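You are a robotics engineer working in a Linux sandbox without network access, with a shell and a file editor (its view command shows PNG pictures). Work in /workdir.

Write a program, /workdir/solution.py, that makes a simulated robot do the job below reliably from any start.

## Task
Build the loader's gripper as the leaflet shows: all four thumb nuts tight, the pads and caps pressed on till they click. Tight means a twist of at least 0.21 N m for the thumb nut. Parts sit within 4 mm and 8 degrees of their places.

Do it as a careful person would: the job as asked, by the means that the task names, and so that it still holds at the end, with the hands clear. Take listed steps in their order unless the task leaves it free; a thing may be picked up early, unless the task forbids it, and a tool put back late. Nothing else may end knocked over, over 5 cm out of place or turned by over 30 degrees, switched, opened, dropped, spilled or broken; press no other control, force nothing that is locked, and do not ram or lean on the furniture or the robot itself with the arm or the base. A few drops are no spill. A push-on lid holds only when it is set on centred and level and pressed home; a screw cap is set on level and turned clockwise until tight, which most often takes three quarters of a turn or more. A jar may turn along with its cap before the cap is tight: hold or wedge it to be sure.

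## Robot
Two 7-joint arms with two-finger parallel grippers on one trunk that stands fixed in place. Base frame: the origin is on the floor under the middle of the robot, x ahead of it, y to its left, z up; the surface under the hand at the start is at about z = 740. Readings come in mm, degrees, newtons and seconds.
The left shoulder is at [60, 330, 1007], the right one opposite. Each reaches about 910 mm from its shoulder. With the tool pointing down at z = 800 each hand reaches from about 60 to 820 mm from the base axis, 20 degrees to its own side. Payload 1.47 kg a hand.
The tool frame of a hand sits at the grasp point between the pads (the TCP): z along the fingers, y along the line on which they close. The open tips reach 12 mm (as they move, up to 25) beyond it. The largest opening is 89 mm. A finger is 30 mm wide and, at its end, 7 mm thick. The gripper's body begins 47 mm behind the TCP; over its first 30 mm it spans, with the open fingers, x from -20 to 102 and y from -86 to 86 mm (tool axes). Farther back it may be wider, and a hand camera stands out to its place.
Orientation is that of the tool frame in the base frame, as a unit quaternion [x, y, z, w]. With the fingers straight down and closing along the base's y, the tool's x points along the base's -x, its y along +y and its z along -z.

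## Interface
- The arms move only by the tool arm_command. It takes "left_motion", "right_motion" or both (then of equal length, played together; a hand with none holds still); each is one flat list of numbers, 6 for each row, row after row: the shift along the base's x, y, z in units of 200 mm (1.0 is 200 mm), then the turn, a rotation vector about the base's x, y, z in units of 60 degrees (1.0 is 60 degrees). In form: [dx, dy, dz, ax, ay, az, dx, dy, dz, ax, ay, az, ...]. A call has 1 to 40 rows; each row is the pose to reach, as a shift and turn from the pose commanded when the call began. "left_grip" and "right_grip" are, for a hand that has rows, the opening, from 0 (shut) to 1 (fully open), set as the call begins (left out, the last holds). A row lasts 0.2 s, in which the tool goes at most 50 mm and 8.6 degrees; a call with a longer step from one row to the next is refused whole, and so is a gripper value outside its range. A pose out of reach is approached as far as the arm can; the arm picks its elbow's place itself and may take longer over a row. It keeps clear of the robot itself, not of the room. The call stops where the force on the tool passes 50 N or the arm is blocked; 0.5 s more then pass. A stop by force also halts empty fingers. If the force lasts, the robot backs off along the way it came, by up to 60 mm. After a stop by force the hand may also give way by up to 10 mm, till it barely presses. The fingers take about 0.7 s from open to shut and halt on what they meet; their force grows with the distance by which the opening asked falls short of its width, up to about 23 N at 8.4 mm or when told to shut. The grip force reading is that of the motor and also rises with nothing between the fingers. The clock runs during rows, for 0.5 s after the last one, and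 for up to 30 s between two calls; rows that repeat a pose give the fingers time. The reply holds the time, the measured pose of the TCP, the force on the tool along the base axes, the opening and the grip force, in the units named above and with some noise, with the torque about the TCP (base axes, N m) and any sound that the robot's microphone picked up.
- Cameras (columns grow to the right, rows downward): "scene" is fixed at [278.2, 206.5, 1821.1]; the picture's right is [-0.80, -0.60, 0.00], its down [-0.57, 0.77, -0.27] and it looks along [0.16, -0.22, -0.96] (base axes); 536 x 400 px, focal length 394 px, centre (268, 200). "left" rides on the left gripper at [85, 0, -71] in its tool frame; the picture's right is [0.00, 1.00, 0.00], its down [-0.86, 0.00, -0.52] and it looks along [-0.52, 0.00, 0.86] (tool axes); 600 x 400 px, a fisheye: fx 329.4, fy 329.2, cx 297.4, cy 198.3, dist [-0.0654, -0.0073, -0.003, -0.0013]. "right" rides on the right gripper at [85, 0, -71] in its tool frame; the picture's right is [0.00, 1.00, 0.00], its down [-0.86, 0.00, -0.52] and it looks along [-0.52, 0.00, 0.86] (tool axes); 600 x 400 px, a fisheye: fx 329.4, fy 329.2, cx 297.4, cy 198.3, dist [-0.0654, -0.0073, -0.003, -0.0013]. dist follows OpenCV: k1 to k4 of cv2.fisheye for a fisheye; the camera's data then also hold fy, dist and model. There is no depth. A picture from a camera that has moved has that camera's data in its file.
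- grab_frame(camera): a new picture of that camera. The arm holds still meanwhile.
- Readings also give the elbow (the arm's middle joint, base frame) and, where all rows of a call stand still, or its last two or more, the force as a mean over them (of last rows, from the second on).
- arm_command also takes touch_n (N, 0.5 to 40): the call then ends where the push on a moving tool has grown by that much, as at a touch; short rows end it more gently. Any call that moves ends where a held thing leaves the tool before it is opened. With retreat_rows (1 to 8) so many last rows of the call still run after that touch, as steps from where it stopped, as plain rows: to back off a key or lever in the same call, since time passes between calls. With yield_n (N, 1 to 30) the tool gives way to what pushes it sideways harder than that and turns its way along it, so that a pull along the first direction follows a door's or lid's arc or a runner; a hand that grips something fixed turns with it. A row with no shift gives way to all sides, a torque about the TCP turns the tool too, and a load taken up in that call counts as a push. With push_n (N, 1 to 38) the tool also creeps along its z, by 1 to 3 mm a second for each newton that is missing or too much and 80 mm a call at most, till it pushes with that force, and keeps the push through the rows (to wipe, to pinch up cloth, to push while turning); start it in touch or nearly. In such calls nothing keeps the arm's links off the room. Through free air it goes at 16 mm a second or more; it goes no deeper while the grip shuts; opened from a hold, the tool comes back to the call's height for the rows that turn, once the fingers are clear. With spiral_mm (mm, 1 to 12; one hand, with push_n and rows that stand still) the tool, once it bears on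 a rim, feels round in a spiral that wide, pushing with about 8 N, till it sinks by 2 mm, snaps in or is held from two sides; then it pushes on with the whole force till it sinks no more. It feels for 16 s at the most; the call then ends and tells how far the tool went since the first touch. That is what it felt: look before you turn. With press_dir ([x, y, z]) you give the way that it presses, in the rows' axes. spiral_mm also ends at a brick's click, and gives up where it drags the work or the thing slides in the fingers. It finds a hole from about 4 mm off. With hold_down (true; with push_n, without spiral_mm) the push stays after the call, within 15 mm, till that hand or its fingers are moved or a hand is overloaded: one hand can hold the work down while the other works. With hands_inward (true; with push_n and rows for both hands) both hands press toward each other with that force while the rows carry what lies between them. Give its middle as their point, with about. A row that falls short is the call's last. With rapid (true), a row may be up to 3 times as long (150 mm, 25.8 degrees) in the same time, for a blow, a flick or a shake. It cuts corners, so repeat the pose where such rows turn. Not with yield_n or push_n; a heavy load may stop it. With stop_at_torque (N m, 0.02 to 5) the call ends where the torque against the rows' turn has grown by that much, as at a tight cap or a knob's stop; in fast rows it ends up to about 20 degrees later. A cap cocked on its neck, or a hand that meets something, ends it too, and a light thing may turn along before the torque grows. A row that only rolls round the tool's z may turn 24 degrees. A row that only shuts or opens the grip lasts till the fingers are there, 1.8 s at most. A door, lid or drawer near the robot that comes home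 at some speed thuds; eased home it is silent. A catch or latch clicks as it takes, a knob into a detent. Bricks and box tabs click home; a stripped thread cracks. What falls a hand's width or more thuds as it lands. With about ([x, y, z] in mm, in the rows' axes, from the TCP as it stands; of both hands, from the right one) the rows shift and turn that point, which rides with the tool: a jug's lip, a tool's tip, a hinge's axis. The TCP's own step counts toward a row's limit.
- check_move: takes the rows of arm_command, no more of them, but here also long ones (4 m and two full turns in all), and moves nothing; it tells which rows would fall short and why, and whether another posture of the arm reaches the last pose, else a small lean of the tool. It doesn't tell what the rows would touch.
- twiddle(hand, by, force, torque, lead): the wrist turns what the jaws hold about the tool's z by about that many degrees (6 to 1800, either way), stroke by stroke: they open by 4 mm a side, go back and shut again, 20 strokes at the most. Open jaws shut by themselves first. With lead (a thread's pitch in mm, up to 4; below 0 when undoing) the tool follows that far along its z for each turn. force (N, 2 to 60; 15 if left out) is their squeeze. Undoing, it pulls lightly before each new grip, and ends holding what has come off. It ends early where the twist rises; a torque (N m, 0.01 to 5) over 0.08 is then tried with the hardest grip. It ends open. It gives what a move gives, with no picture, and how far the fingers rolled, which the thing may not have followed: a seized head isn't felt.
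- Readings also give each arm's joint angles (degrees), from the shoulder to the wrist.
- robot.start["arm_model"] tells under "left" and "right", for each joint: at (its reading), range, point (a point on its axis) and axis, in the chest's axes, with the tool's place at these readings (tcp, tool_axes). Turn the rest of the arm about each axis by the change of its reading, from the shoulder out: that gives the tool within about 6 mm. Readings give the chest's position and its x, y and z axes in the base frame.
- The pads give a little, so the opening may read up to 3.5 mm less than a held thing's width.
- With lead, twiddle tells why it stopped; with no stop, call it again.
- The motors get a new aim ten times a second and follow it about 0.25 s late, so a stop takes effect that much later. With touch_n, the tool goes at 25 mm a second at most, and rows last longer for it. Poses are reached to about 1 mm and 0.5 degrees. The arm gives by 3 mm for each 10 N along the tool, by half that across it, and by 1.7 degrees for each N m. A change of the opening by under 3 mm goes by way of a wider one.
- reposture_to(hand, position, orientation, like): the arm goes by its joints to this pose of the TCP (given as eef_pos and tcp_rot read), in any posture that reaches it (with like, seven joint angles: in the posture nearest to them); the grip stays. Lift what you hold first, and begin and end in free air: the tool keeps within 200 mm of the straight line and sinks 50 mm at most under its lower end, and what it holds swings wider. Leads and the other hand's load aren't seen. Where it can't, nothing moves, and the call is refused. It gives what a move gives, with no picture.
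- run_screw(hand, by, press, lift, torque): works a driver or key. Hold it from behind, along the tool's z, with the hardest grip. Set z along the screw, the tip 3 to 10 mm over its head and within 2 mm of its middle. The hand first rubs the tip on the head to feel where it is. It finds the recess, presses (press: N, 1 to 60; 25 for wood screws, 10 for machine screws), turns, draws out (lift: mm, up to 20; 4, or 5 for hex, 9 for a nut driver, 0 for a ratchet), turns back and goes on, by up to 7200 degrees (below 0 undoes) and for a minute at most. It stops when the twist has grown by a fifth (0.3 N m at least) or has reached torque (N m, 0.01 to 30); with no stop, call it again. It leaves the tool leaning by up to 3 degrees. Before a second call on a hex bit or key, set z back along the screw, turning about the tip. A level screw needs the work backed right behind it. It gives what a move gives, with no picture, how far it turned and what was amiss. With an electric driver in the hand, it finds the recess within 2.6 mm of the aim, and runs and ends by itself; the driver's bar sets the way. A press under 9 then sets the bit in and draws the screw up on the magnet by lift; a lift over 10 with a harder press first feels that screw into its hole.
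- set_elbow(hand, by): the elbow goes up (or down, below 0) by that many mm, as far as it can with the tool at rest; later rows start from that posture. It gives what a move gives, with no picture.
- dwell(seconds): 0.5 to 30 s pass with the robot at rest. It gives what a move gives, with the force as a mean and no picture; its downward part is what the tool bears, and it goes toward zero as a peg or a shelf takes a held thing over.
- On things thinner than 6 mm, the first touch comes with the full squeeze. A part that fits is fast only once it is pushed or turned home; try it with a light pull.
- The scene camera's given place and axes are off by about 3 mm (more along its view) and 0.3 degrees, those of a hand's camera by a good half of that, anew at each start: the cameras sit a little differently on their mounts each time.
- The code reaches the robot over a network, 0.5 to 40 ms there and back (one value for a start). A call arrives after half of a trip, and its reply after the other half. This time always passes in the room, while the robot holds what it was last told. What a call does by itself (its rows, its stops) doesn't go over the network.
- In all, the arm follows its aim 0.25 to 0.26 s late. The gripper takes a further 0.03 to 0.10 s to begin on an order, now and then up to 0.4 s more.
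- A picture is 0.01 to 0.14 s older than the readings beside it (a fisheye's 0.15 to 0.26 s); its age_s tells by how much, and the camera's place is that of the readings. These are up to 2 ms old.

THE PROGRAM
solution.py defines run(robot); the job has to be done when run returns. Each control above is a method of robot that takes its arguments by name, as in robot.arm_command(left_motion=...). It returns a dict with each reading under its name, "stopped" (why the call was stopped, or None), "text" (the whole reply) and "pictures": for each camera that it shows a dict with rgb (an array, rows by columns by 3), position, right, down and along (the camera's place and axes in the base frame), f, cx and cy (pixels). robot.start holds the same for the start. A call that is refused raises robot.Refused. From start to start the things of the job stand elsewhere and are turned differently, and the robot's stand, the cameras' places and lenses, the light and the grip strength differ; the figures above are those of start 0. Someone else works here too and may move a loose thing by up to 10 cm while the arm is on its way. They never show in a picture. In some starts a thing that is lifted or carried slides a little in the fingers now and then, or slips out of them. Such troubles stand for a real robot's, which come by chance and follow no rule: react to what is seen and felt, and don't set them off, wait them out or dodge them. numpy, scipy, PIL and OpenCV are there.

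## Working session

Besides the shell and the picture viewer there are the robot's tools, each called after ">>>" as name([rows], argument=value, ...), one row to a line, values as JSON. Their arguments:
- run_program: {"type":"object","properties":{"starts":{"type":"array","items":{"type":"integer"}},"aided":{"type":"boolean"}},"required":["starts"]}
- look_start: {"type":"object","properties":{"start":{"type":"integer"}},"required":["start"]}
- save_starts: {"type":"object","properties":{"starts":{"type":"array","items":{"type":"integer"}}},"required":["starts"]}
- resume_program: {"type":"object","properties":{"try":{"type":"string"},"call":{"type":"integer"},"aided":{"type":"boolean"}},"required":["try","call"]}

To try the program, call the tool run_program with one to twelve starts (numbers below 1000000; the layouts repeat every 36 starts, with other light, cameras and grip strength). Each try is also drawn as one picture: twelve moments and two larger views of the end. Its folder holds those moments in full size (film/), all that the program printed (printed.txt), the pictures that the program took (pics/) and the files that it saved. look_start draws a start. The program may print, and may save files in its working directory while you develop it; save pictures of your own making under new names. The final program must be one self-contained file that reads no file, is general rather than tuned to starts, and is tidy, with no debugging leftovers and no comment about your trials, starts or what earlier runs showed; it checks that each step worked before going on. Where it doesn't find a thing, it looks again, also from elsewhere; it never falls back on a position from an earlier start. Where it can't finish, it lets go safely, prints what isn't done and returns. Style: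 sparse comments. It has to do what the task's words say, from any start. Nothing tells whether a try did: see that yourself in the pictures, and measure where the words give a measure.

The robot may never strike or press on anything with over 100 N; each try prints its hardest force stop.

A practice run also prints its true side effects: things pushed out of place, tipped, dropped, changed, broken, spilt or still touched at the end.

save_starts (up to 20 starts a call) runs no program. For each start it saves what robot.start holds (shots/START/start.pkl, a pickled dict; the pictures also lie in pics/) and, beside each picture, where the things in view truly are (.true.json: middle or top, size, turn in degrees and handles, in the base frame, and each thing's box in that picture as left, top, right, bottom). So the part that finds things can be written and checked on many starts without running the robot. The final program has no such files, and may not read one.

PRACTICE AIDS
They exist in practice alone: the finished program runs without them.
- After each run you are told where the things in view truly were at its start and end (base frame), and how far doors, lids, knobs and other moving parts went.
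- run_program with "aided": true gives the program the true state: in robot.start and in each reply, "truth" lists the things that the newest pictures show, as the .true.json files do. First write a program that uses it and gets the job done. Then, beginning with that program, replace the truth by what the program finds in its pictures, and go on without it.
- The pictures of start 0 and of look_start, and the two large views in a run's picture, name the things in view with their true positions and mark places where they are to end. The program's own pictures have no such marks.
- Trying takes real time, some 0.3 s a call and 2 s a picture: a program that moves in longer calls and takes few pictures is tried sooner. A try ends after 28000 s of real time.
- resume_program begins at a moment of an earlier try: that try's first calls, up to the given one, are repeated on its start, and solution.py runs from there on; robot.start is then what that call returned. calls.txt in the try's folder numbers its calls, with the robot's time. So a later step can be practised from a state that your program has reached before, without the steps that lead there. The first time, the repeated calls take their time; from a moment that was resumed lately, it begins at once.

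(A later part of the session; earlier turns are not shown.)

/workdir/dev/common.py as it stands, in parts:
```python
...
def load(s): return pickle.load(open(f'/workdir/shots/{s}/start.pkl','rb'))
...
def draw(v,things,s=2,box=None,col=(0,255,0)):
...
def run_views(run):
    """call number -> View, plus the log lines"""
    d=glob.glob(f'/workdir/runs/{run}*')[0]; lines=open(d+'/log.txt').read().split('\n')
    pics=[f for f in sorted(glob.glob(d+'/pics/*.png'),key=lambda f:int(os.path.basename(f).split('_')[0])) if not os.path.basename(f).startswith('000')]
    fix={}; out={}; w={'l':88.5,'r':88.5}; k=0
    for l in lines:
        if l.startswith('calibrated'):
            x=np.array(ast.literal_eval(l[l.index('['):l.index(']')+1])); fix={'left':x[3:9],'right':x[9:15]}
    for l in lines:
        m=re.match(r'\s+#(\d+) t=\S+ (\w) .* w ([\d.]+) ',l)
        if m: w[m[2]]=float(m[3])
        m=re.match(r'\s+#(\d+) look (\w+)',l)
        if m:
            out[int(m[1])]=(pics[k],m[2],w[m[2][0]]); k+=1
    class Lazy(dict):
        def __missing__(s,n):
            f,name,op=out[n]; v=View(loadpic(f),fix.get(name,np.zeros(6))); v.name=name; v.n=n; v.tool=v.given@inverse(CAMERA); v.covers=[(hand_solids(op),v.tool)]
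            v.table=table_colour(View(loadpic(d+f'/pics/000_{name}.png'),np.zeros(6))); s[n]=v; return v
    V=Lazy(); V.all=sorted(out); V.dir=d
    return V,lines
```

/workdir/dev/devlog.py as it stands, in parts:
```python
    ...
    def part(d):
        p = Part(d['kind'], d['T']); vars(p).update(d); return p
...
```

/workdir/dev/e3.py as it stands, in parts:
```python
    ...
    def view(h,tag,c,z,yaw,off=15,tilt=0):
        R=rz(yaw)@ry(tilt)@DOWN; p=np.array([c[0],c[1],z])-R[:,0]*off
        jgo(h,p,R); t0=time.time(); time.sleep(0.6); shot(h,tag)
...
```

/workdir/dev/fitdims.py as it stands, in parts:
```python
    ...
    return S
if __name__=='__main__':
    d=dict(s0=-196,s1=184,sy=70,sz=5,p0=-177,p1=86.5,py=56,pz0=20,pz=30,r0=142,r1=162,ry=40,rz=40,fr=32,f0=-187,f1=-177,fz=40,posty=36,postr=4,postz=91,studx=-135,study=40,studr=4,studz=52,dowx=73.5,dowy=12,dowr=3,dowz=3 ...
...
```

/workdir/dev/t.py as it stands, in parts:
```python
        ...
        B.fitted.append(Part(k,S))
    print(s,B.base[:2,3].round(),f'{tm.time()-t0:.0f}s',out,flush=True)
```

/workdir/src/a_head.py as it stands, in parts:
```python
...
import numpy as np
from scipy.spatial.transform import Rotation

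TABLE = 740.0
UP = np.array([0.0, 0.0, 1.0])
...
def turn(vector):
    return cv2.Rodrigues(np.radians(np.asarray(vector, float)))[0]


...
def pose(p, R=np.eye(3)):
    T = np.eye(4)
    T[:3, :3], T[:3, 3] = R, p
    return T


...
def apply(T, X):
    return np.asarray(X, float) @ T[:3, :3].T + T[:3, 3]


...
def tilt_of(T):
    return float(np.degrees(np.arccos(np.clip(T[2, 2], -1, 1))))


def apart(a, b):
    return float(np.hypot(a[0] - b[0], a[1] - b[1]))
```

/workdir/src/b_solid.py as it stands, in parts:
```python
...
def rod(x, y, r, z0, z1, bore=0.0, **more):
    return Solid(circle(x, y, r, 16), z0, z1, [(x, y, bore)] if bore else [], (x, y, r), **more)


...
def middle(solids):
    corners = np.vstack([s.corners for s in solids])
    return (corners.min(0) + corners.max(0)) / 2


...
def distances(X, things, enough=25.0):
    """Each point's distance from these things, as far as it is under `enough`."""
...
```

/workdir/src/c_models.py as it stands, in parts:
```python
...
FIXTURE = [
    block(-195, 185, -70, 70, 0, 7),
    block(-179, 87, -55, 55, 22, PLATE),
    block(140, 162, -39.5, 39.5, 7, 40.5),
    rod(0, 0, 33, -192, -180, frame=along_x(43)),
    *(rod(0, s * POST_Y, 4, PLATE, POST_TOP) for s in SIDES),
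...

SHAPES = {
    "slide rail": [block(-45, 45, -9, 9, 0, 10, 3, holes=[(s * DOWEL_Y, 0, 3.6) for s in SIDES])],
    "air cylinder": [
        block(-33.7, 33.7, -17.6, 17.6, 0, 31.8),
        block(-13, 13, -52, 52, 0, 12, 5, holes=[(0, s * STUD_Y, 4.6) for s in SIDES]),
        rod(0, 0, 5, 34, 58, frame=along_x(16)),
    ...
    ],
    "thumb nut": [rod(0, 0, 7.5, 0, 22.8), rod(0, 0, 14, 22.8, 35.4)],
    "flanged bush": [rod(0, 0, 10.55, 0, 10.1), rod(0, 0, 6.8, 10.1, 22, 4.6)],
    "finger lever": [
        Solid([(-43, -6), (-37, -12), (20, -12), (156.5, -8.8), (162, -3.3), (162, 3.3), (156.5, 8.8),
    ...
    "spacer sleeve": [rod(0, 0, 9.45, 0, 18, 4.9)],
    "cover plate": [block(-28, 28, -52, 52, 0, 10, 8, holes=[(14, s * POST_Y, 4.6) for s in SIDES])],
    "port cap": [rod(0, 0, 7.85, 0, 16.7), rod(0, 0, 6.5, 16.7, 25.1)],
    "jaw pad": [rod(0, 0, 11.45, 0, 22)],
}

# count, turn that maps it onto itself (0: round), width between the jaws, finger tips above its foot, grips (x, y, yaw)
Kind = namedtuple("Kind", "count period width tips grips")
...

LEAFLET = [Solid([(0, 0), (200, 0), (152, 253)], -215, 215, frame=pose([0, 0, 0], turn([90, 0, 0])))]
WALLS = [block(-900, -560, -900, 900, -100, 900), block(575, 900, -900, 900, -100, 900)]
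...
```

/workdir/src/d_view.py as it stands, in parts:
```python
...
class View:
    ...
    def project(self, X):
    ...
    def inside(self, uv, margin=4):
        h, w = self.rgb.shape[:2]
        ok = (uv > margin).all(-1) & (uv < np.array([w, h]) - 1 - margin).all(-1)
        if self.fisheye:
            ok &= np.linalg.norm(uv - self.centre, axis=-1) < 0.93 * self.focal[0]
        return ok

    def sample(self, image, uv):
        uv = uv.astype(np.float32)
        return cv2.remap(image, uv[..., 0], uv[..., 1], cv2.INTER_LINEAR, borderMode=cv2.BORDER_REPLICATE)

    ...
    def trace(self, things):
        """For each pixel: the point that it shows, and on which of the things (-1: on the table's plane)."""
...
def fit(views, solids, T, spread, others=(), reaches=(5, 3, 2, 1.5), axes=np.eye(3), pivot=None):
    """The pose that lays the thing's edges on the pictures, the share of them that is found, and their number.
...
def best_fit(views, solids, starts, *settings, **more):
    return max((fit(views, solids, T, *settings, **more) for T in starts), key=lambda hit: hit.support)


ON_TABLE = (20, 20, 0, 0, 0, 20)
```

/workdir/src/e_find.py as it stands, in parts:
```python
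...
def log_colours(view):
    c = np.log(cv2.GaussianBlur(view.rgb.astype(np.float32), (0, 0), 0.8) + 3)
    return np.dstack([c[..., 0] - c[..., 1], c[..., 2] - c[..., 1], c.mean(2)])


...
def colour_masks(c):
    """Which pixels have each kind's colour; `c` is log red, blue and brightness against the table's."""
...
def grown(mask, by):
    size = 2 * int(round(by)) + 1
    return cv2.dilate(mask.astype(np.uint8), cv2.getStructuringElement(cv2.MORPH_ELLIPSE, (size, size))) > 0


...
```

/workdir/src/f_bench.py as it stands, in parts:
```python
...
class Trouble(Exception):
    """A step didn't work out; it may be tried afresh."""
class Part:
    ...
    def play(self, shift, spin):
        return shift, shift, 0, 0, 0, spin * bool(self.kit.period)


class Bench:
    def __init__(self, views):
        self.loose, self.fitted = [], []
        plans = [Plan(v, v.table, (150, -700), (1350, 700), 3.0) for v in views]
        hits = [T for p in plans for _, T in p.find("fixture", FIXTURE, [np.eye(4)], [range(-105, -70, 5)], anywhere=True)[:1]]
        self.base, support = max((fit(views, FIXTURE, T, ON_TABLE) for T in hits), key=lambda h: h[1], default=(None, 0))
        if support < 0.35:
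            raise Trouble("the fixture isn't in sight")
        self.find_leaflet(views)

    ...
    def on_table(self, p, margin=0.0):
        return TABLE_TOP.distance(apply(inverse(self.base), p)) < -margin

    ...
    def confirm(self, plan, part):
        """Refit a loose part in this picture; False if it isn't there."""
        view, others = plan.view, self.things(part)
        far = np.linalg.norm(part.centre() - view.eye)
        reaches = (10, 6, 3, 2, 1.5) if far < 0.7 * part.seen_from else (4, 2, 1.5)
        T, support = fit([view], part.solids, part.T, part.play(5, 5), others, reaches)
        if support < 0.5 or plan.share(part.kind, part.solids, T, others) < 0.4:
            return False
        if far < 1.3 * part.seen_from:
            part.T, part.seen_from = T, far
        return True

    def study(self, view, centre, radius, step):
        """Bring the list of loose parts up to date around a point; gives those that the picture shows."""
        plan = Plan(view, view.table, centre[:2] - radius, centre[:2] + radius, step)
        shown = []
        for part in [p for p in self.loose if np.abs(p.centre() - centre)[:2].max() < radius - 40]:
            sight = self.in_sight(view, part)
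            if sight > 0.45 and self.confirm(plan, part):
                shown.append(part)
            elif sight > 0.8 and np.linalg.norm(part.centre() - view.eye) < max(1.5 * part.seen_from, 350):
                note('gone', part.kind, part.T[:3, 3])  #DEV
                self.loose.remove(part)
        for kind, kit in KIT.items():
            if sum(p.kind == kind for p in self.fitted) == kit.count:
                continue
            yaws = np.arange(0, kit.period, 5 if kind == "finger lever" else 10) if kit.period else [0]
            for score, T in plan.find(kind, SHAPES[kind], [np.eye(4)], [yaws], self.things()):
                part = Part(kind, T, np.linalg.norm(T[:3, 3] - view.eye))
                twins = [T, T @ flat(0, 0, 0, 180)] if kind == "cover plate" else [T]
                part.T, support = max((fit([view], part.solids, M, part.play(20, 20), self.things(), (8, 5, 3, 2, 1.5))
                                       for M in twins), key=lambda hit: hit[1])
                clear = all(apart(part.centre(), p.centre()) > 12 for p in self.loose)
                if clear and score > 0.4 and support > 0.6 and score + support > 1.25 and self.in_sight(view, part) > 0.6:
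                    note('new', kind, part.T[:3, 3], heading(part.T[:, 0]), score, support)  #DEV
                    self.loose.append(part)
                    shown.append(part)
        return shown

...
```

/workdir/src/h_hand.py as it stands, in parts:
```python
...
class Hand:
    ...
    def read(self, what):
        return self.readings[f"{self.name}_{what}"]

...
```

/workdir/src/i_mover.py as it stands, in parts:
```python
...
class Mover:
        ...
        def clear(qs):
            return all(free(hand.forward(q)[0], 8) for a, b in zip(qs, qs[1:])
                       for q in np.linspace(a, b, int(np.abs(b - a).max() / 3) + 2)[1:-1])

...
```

```bash
cd /workdir && python3 - <<'E'
import re
p='src/c_models.py'; s=open(p).read()
s=s.replace('"thumb nut": [rod(0, 0, 7.5, 0, 22.8), rod(0, 0, 14, 22.8, 35.4)],','"thumb nut": [rod(0, 0, 14, 22.8, 35.4), rod(0, 0, 7.5, 0, 22.8, socket=4.3)],')
s=s.replace('"port cap": [rod(0, 0, 7.85, 0, 16.7),','"port cap": [rod(0, 0, 7.85, 0, 16.7, socket=4.3),')
s=s.replace('"jaw pad": [rod(0, 0, 11.45, 0, 22)],','"jaw pad": [rod(0, 0, 11.45, 0, 22, socket=4.3)],')
s=s.replace('SHAPES = {','# each part\'s first solid is the body that the fingers take\nSHAPES = {')
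a=s.index('# count, turn'); b=s.index('LEAFLET =')
s=s[:a]+'''# period: the turn that maps it onto itself (0: round); reversible: either face may be up;
# steady: the tilt from which it still settles upright; width: between the jaws;
# tips: the fingers' height above its foot; grips: (x, y, yaw)
Kind = namedtuple("Kind", "count period reversible steady width tips grips")
ROUND = [(0, 0, yaw) for yaw in range(0, 360, 15)]
KIT = {
    "cover plate": Kind(1, 360, True, 60, 56, 1.8, [(0, y, yaw) for y in (0, -20, 20) for yaw in (90, 270)]),
    "jaw pad": Kind(2, 0, False, 30, 24, 5, ROUND),
    "port cap": Kind(2, 0, False, 20, 16, 4, ROUND),
    "toggle link": Kind(2, 180, True, 47, 18, 1.8, [(x, 0, yaw) for x in (0, -10, 10) for yaw in (0, 180)]),
    "spacer sleeve": Kind(2, 0, True, 30, 20, 3, ROUND),
    "flanged bush": Kind(2, 0, False, 35, 22, 1.8, ROUND),
    "finger lever": Kind(2, 360, False, 50, 23.5, 1.8, [(x, 0, yaw) for x in (45, 30, 65, 85) for yaw in (0, 180)]),
    "air cylinder": Kind(1, 360, False, 40, 36, 14, [(x, 0, yaw) for x in (10, -5) for yaw in (0, 180)]),
    "slide rail": Kind(1, 180, True, 50, 18, 1.8, [(x, 0, yaw) for x in (0, -20, 20) for yaw in (0, 180)]),
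    "thumb nut": Kind(4, 0, False, 8, 28, 23, ROUND),
}

'''+s[b:]
open(p,'w').write(s)
p='src/f_bench.py'; s=open(p).read()
s=s.replace('self.base, support = max((fit(views, FIXTURE, T, ON_TABLE) for T in hits), key=lambda h: h[1], default=(None, 0))\n        if support < 0.35:\n            raise Trouble("the fixture isn\'t in sight")',
 'hit = best_fit(views, FIXTURE, hits, ON_TABLE) if hits else None\n        if not hit or hit.support < 0.35:\n            raise Trouble("the fixture isn\'t in sight")\n        self.base = hit.T')
s=s.replace('T, support = fit(','T, support, _ = fit(')
s=s.replace('''part.T, support = max((fit([view], part.solids, M, part.play(20, 20), self.things(), (8, 5, 3, 2, 1.5))
                                       for M in twins), key=lambda hit: hit[1])''','''part.T, support, _ = best_fit([view], part.solids, twins, part.play(20, 20), self.things(), (8, 5, 3, 2, 1.5))''')
open(p,'w').write(s)
E
cat > src/g_stray.py <<'E'


# ---------------------------------------------------------------- finding a part that has fallen

GREY = ("slide rail", "air cylinder", "finger lever", "thumb nut")
YELLOW = ("flanged bush", "spacer sleeve")


def balanced(view, bare):
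    colours = log_colours(view) - view.table
    bare = bare & (np.abs(colours[..., :2]).max(2) < 0.06)
    return colours - np.median(colours[bare], axis=0) if bare.mean() > 0.02 else colours


class Clue:
    """What a picture tells of a stray part: for each pixel from 1 (it shows there) to -1 (it does not)."""

    def __init__(self, view, bench, kind):
        self.view, things = view, bench.things()
        self.points, which = view.trace(things + view.covers)
        self.depth = np.linalg.norm(self.points - view.eye, axis=2)
        family = next((f for f in (GREY, YELLOW) if kind in f), (kind,))
        similar = [SHAPES[k] for k in family] + [LEAFLET] + [FIXTURE] * (kind in GREY)
        alike = np.isin(which, [i for i, (solids, _) in enumerate(things) if any(solids is s for s in similar)])
        table = (which < 0) & bench.on_table(self.points, 6)
        alike = grown(alike | ((which < 0) & ~table), 3)
        colours = balanced(view, table)
        own = colour_masks(colours)[kind]
        self.sign = np.where(own, np.float32(~alike), -1.0).astype(np.float32)
        for old in bench.pictures:
            if kind in GREY and old.name == view.name and np.linalg.norm(old.eye - view.eye) < 8:
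                before, window = old.sample(balanced(old, table), old.project(self.points)), np.ones((3, 3))
                change = np.maximum(colours - cv2.dilate(before, window), cv2.erode(before, window) - colours)
                if kind == "thumb nut":
                    change[..., 2] *= colours[..., 2] < before[..., 2]
                changed = (change > [0.06, 0.06, 0.15]).any(2)
                self.sign[own & alike & (which >= 0)] = np.where(changed, 1, -0.25)[own & alike & (which >= 0)]
        pixels = np.dstack(np.meshgrid(np.arange(which.shape[1]), np.arange(which.shape[0])))
        self.sign[grown(which >= len(things), 5) | ~view.inside(pixels)] = 0

    def at(self, X):
        """The sign for each point in space, and whether the picture can show that point."""
        uv = self.view.project(X)
        shown = self.view.inside(uv)
        u, v = np.rint(uv * shown[:, None]).astype(int).T
        shown &= np.linalg.norm(X - self.view.eye, axis=1) < self.depth[v, u] + 1
        return self.sign[v, u] * shown, shown

    def spots(self, area):
        """Places behind the patches that could be the part, with their size against that area."""
        patches = cv2.morphologyEx(np.uint8(self.sign > 0), cv2.MORPH_OPEN, np.ones((3, 3), np.uint8))
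        count, labels = cv2.connectedComponents(cv2.dilate(patches, np.ones((5, 5), np.uint8)))
        for label in range(1, count):
            patch = (labels == label) & (patches > 0)
            size = np.sum((self.depth[patch] / self.view.focal[0]) ** 2) / area
            if size > 0.15:
                yield np.median(self.points[patch], axis=0), size


def suspects(clues, kind):
    """Places where these pictures suggest a stray part of this kind, the likeliest first."""
    solids = SHAPES[kind]
    a, b, c = np.sort(np.ptp(solids[0].corners, axis=0))
    spots = [(p, min(size, 1)) for clue in clues for p, size in clue.spots(0.5 * (a + b) * c)]
    places, near = [], 25 + 0.25 * c
    while spots:
        weight, p = max(((sum(w for q, w in spots if apart(p, q) < near), p) for p, _ in spots), key=lambda s: s[0])
        group = [(q, w) for q, w in spots if apart(p, q) < near]
        spots = [(q, w) for q, w in spots if apart(p, q) >= near]
        p = np.average([q for q, _ in group], axis=0, weights=[w for _, w in group])
        watching = sum(clue.at((p + 12 * UP)[None])[1][0] for clue in clues)
        places.append((weight / (watching + 1), p))
    return [p for weight, p in sorted(places, key=lambda s: -s[0]) if weight > 0.12]


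def flipped(solids, T, axis=(180, 0, 0)):
    """The pose turned over about the middle of the part's body."""
    centre = middle(solids[:1])
    return T @ pose(centre, turn(axis)) @ pose(-centre)


def likely_poses(clues, bench, kind, spot):
    """Poses in which the part fills the space where the pictures agree on it."""
    solids, random = SHAPES[kind], np.random.default_rng(0)
    centre, size = middle(solids), np.ptp(np.vstack([s.corners for s in solids]), axis=0)
    half, step = 45 + 0.6 * size.max(), 1.2 + size.max() / 120
    low, high = np.r_[spot[:2] - half, TABLE - 3], np.r_[spot[:2] + half, spot[2] + 45 + 0.3 * size.max()]
    grid = np.stack(np.meshgrid(*(np.arange(a, b, step) for a, b in zip(low, high)), indexing="ij"), -1)
    X = grid.reshape(-1, 3)
    signs = np.array([clue.at(X)[0] for clue in clues])
    yes, no = np.maximum(signs, 0).sum(0), np.maximum(-signs, 0).sum(0)
    field = (yes - 2 * no) / (yes + 2 * no + 1)
    field[X[:, 2] < TABLE - 1] = -1
    live = np.flatnonzero(field > -0.3)
    field[live[distances(X[live], bench.things(), 1) < -1]] = -1
    seeds = X[field > 0.5 * max(field.max(), 0.2)]
    if len(seeds) < 20:
        return []
    field = gaussian_filter(field.reshape(grid.shape[:3]), 0.7)
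    cloud = centre + random.uniform(-0.5, 0.5, (20000, 3)) * (size + 12)
    depth = distances(cloud, [(solids, np.eye(4))], 10)
    inner, outer = cloud[(depth < -0.5) & (depth > -4)][:160] - centre, cloud[(depth > 2) & (depth < 6)][:160] - centre

    def scores(R, p):
        def values(points):
            cells = np.rint((points @ R.transpose(0, 2, 1) + (p - low)[:, None]) / step).astype(int)
            return field[tuple(np.clip(cells, 0, np.array(field.shape) - 1).transpose(2, 0, 1))]
        return values(inner).mean(1) - 0.5 * np.maximum(values(outer), 0).mean(1)

    R, p = Rotation.random(30000, random).as_matrix(), random.choice(seeds, 30000)
    score = scores(R, p)
    for keep, shift, spin in ((400, 4, 12), (200, 2.5, 8), (80, 1.5, 5), (40, 1, 3), (40, 0.5, 1.5)):
        best = np.argsort(-score)[:keep]
        R, p, score = R[best], p[best], score[best]
        for _ in range(25):
            R2 = Rotation.from_rotvec(random.normal(0, spin, (keep, 3)) * np.minimum(1, [60] / size.max()), degrees=True).as_matrix() @ R
            p2 = p + random.normal(0, shift, (keep, 3))
            new = scores(R2, p2)
            better = new > score
            R[better], p[better], score[better] = R2[better], p2[better], new[better]
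    poses = []
    for i in np.argsort(-score):
        T = pose(p[i], R[i]) @ pose(-centre)
        if score[i] > 0.1 and len(poses) < 5 and not any(same_place(kind, T, M, 4) for M in poses):
            poses.append(T)
    note('likely', kind, float(score.max()), len(poses))  #DEV
    return poses


def same_place(kind, A, B, within):
    """Whether the part takes up the same space in both poses."""
    solids = SHAPES[kind]
    return distances(apply(A, np.vstack([s.corners for s in solids])), [(solids, B)]).max() < within


def merit(hit):
    return (hit.support - 0.45) * hit.count


def pose_of(clues, bench, kind, spot):
    """The pose of a stray part of this kind near the spot, or None."""
    solids, kit, things = SHAPES[kind], KIT[kind], bench.things()
    views = [clue.view for clue in clues if np.linalg.norm(clue.view.eye - spot) < 330]
    ways = [(0, 0, 0)] + [(180, 0, 0)] * (not kit.reversible) + [(0, 0, 180), (0, 180, 0)] * (kit.period == 360)
    hits = [fit(views, solids, flipped(solids, T, way), (4, 4, 4, 10, 10, 10), things, (7, 4, 2.5, 1.5))
            for T in likely_poses(clues, bench, kind, spot) for way in ways]
    hits = [hit for hit in hits if hit.support > 0.45 and hit.count > 40]
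    if not hits:
        return None
    best = max(hits, key=merit)
    note('pose', kind, apply(best.T, middle(solids)), tilt_of(best.T), best.support, best.count, [(round(tilt_of(h.T)), round(merit(h))) for h in hits])  #DEV
    return flipped(solids, best.T) if kit.reversible and best.T[2, 2] < 0 else best.T
E
sed -i 's/^from scipy.spatial.transform import Rotation/from scipy.ndimage import gaussian_filter\nfrom scipy.spatial.transform import Rotation/' src/a_head.py
cat > dev/droptest.py <<'E'
from common import *
import time as tm
os.makedirs('/tmp/dt',exist_ok=True)
def bench_of(d,extra):
    B=Bench.__new__(Bench); B.base,B.leaflet=d['base'],d['leaflet']
    B.loose=[Part(*x) for x in d['loose']]+extra; B.fitted=[Part(*x) for x in d['fitted']]; return B
LAST=[]
def note(*a): LAST.append(a)
if __name__=='__main__':
  for s in sys.argv[1:]:
    V,lines=run_views(f'014_start{s}/'.rstrip('/')+'' if False else f'014_start{s}'); D=pickle.load(open(V.dir+'/drops.pkl','rb')); extra=[]
    for i,d in enumerate(D):
        t0=tm.time(); k=d['kind']; B=bench_of(d,extra); B.pictures=[V[n] for n in d['ref']]
        C=[Clue(V[n],B,k) for n in d['now']]; S=suspects(C,k); t=d['truth']
        c=np.array(t['centre']) if t else None
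        rank=next((j for j,p in enumerate(S) if c is not None and apart(p,c)<45+(40 if 'lever' in k else 0)),None)
        spot=S[rank] if rank is not None else (c if t else (S[0] if S else None))
        T=None; LAST.clear()
        if spot is not None and spot[2]>700:
            C+=[Clue(V[n],B,k) for n in d['close']]; T=pose_of(C,B,k,spot)
        msg=f"{s}.{i} {k.split()[1][:5]:5} n={len(S)} rank={rank}"
        if t: msg+=f" true z{c[2]-740:.0f} t{t['tilt']}"
        if T is not None:
            p=Part(k,T); extra.append(p); a=LAST[-1]
            msg+=f" | z{p.centre()[2]-740:.0f} t{tilt_of(T):.0f} err {np.linalg.norm(p.centre()-c) if t else -1:.1f} sc {LAST[0][2]:.2f} sup {a[4]:.2f}/{a[5]}"
            tt=t and (min(t['tilt'],180-t['tilt']) if KIT[k].reversible else t['tilt'])
            if t and (abs(tt-tilt_of(T))>6 or np.linalg.norm(p.centre()-c)>3): msg+=f' BAD {a[6]}'
        else: msg+=f' | NONE {LAST}'
        print(msg,f'{tm.time()-t0:.0f}s',flush=True)
        tiles=[]
        for cl in C:
            v=cl.view; q=spot if spot is not None else d['p']; u=v.project(q if T is None else p.centre()); h=100 if k in('finger lever','air cylinder','cover plate','slide rail') else 55
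            im=draw(v,[(SHAPES[k],T)] if T is not None else [],1); ev=np.repeat(np.uint8(cl.sign*127+128)[...,None],3,2)
            tiles.append(np.vstack([cv2.resize(cv2.getRectSubPix(x,(2*h,2*h),tuple(map(float,np.clip(u,0,[599,399])))),(200,200)) for x in (im,ev)]))
        cv2.imwrite(f'/tmp/dt/{s}_{i}.png',np.hstack(tiles)[:,:,::-1])
E
sed -i "s#d=glob.glob(f'/workdir/runs/{run}\*')\[0\]#d=sorted(glob.glob(f'/workdir/runs/{run}*'))[0]#" dev/common.py
sed -i 's/^def note(\*a): LAST.append(a)/import common\ncommon.note=lambda *a: LAST.append(a)/' dev/droptest.py
cd dev; export OMP_NUM_THREADS=1; (python3 droptest.py 0 > /tmp/o1.txt 2>&1 &  python3 droptest.py 1 > /tmp/o2.txt 2>&1; wait); cat /tmp/o1.txt /tmp/o2.txt
```

```text
0.0 pad   n=1 rank=0 true z43 t180 | z43 t179 err 0.6 sc 0.84 sup 0.78/574 23s
0.1 nut   n=1 rank=0 true z18 t0 | z18 t0 err 0.4 sc 0.75 sup 0.79/256 19s
0.2 cap   n=1 rank=0 true z40 t91 | z40 t91 err 0.4 sc 0.84 sup 0.73/657 18s
0.3 cap   n=1 rank=0 true z67 t0 | z67 t1 err 0.5 sc 0.84 sup 0.71/666 20s
0.4 sleev n=2 rank=0 true z10 t90 | z10 t90 err 0.7 sc 0.83 sup 0.73/422 19s
0.5 link  n=1 rank=0 true z6 t180 | z6 t0 err 0.8 sc 0.75 sup 0.92/634 20s
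0.6 link  n=1 rank=0 true z9 t90 | z9 t89 err 0.5 sc 0.79 sup 0.71/706 21s
0.7 nut   n=1 rank=None | z19 t179 err -1.0 sc 0.76 sup 0.81/446 20s
0.8 plate n=1 rank=0 true z24 t20 | z23 t20 err 1.0 sc 0.64 sup 0.93/1030 31s
1.0 sleev n=1 rank=0 true z9 t180 | z8 t2 err 0.9 sc 0.85 sup 0.75/417 21s
1.1 pad   n=1 rank=0 true z12 t90 | z12 t90 err 0.2 sc 0.84 sup 0.78/483 20s
1.2 lever n=1 rank=0 true z52 t75 | z51 t76 err 0.9 sc 0.51 sup 0.77/1908 47s
1.3 nut   n=1 rank=None | z15 t178 err -1.0 sc 0.66 sup 0.78/138 17s
1.4 rail  n=1 rank=0 true z53 t43 | z53 t41 err 0.4 sc 0.65 sup 0.88/1075 26s
1.5 nut   n=1 rank=None | z12 t75 err -1.0 sc 0.61 sup 0.70/256 21s
1.6 lever n=1 rank=0 true z64 t15 | z63 t14 err 1.1 sc 0.44 sup 0.84/1871 41s
1.7 bush  n=1 rank=0 true z11 t0 | z11 t0 err 0.6 sc 0.79 sup 0.76/379 13s
1.8 nut   n=1 rank=None | z13 t89 err -1.0 sc 0.77 sup 0.70/387 12s
1.9 sleev n=1 rank=0 true z10 t90 | z9 t89 err 0.8 sc 0.81 sup 0.70/226 14s
1.10 cap   n=0 rank=None true z-686 t90 | NONE [] 7s
```

```bash
cd /workdir/dev; export OMP_NUM_THREADS=1; (nohup python3 droptest.py 10 11 12 13 > /tmp/o1.txt 2>&1 &  nohup python3 droptest.py 2 3 5 7 9 > /tmp/o2.txt 2>&1 &) ; python3 - <<'E'
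import cv2,numpy as np
ims=[cv2.imread(f'/tmp/dt/{n}.png') for n in ('1_2','1_3','1_5')]
w=max(i.shape[1] for i in ims)
cv2.imwrite('/workdir/v/a.png',np.vstack([np.pad(i,((0,0),(0,w-i.shape[1]),(0,0))) for i in ims]))
E
```

```text
(no output)
```

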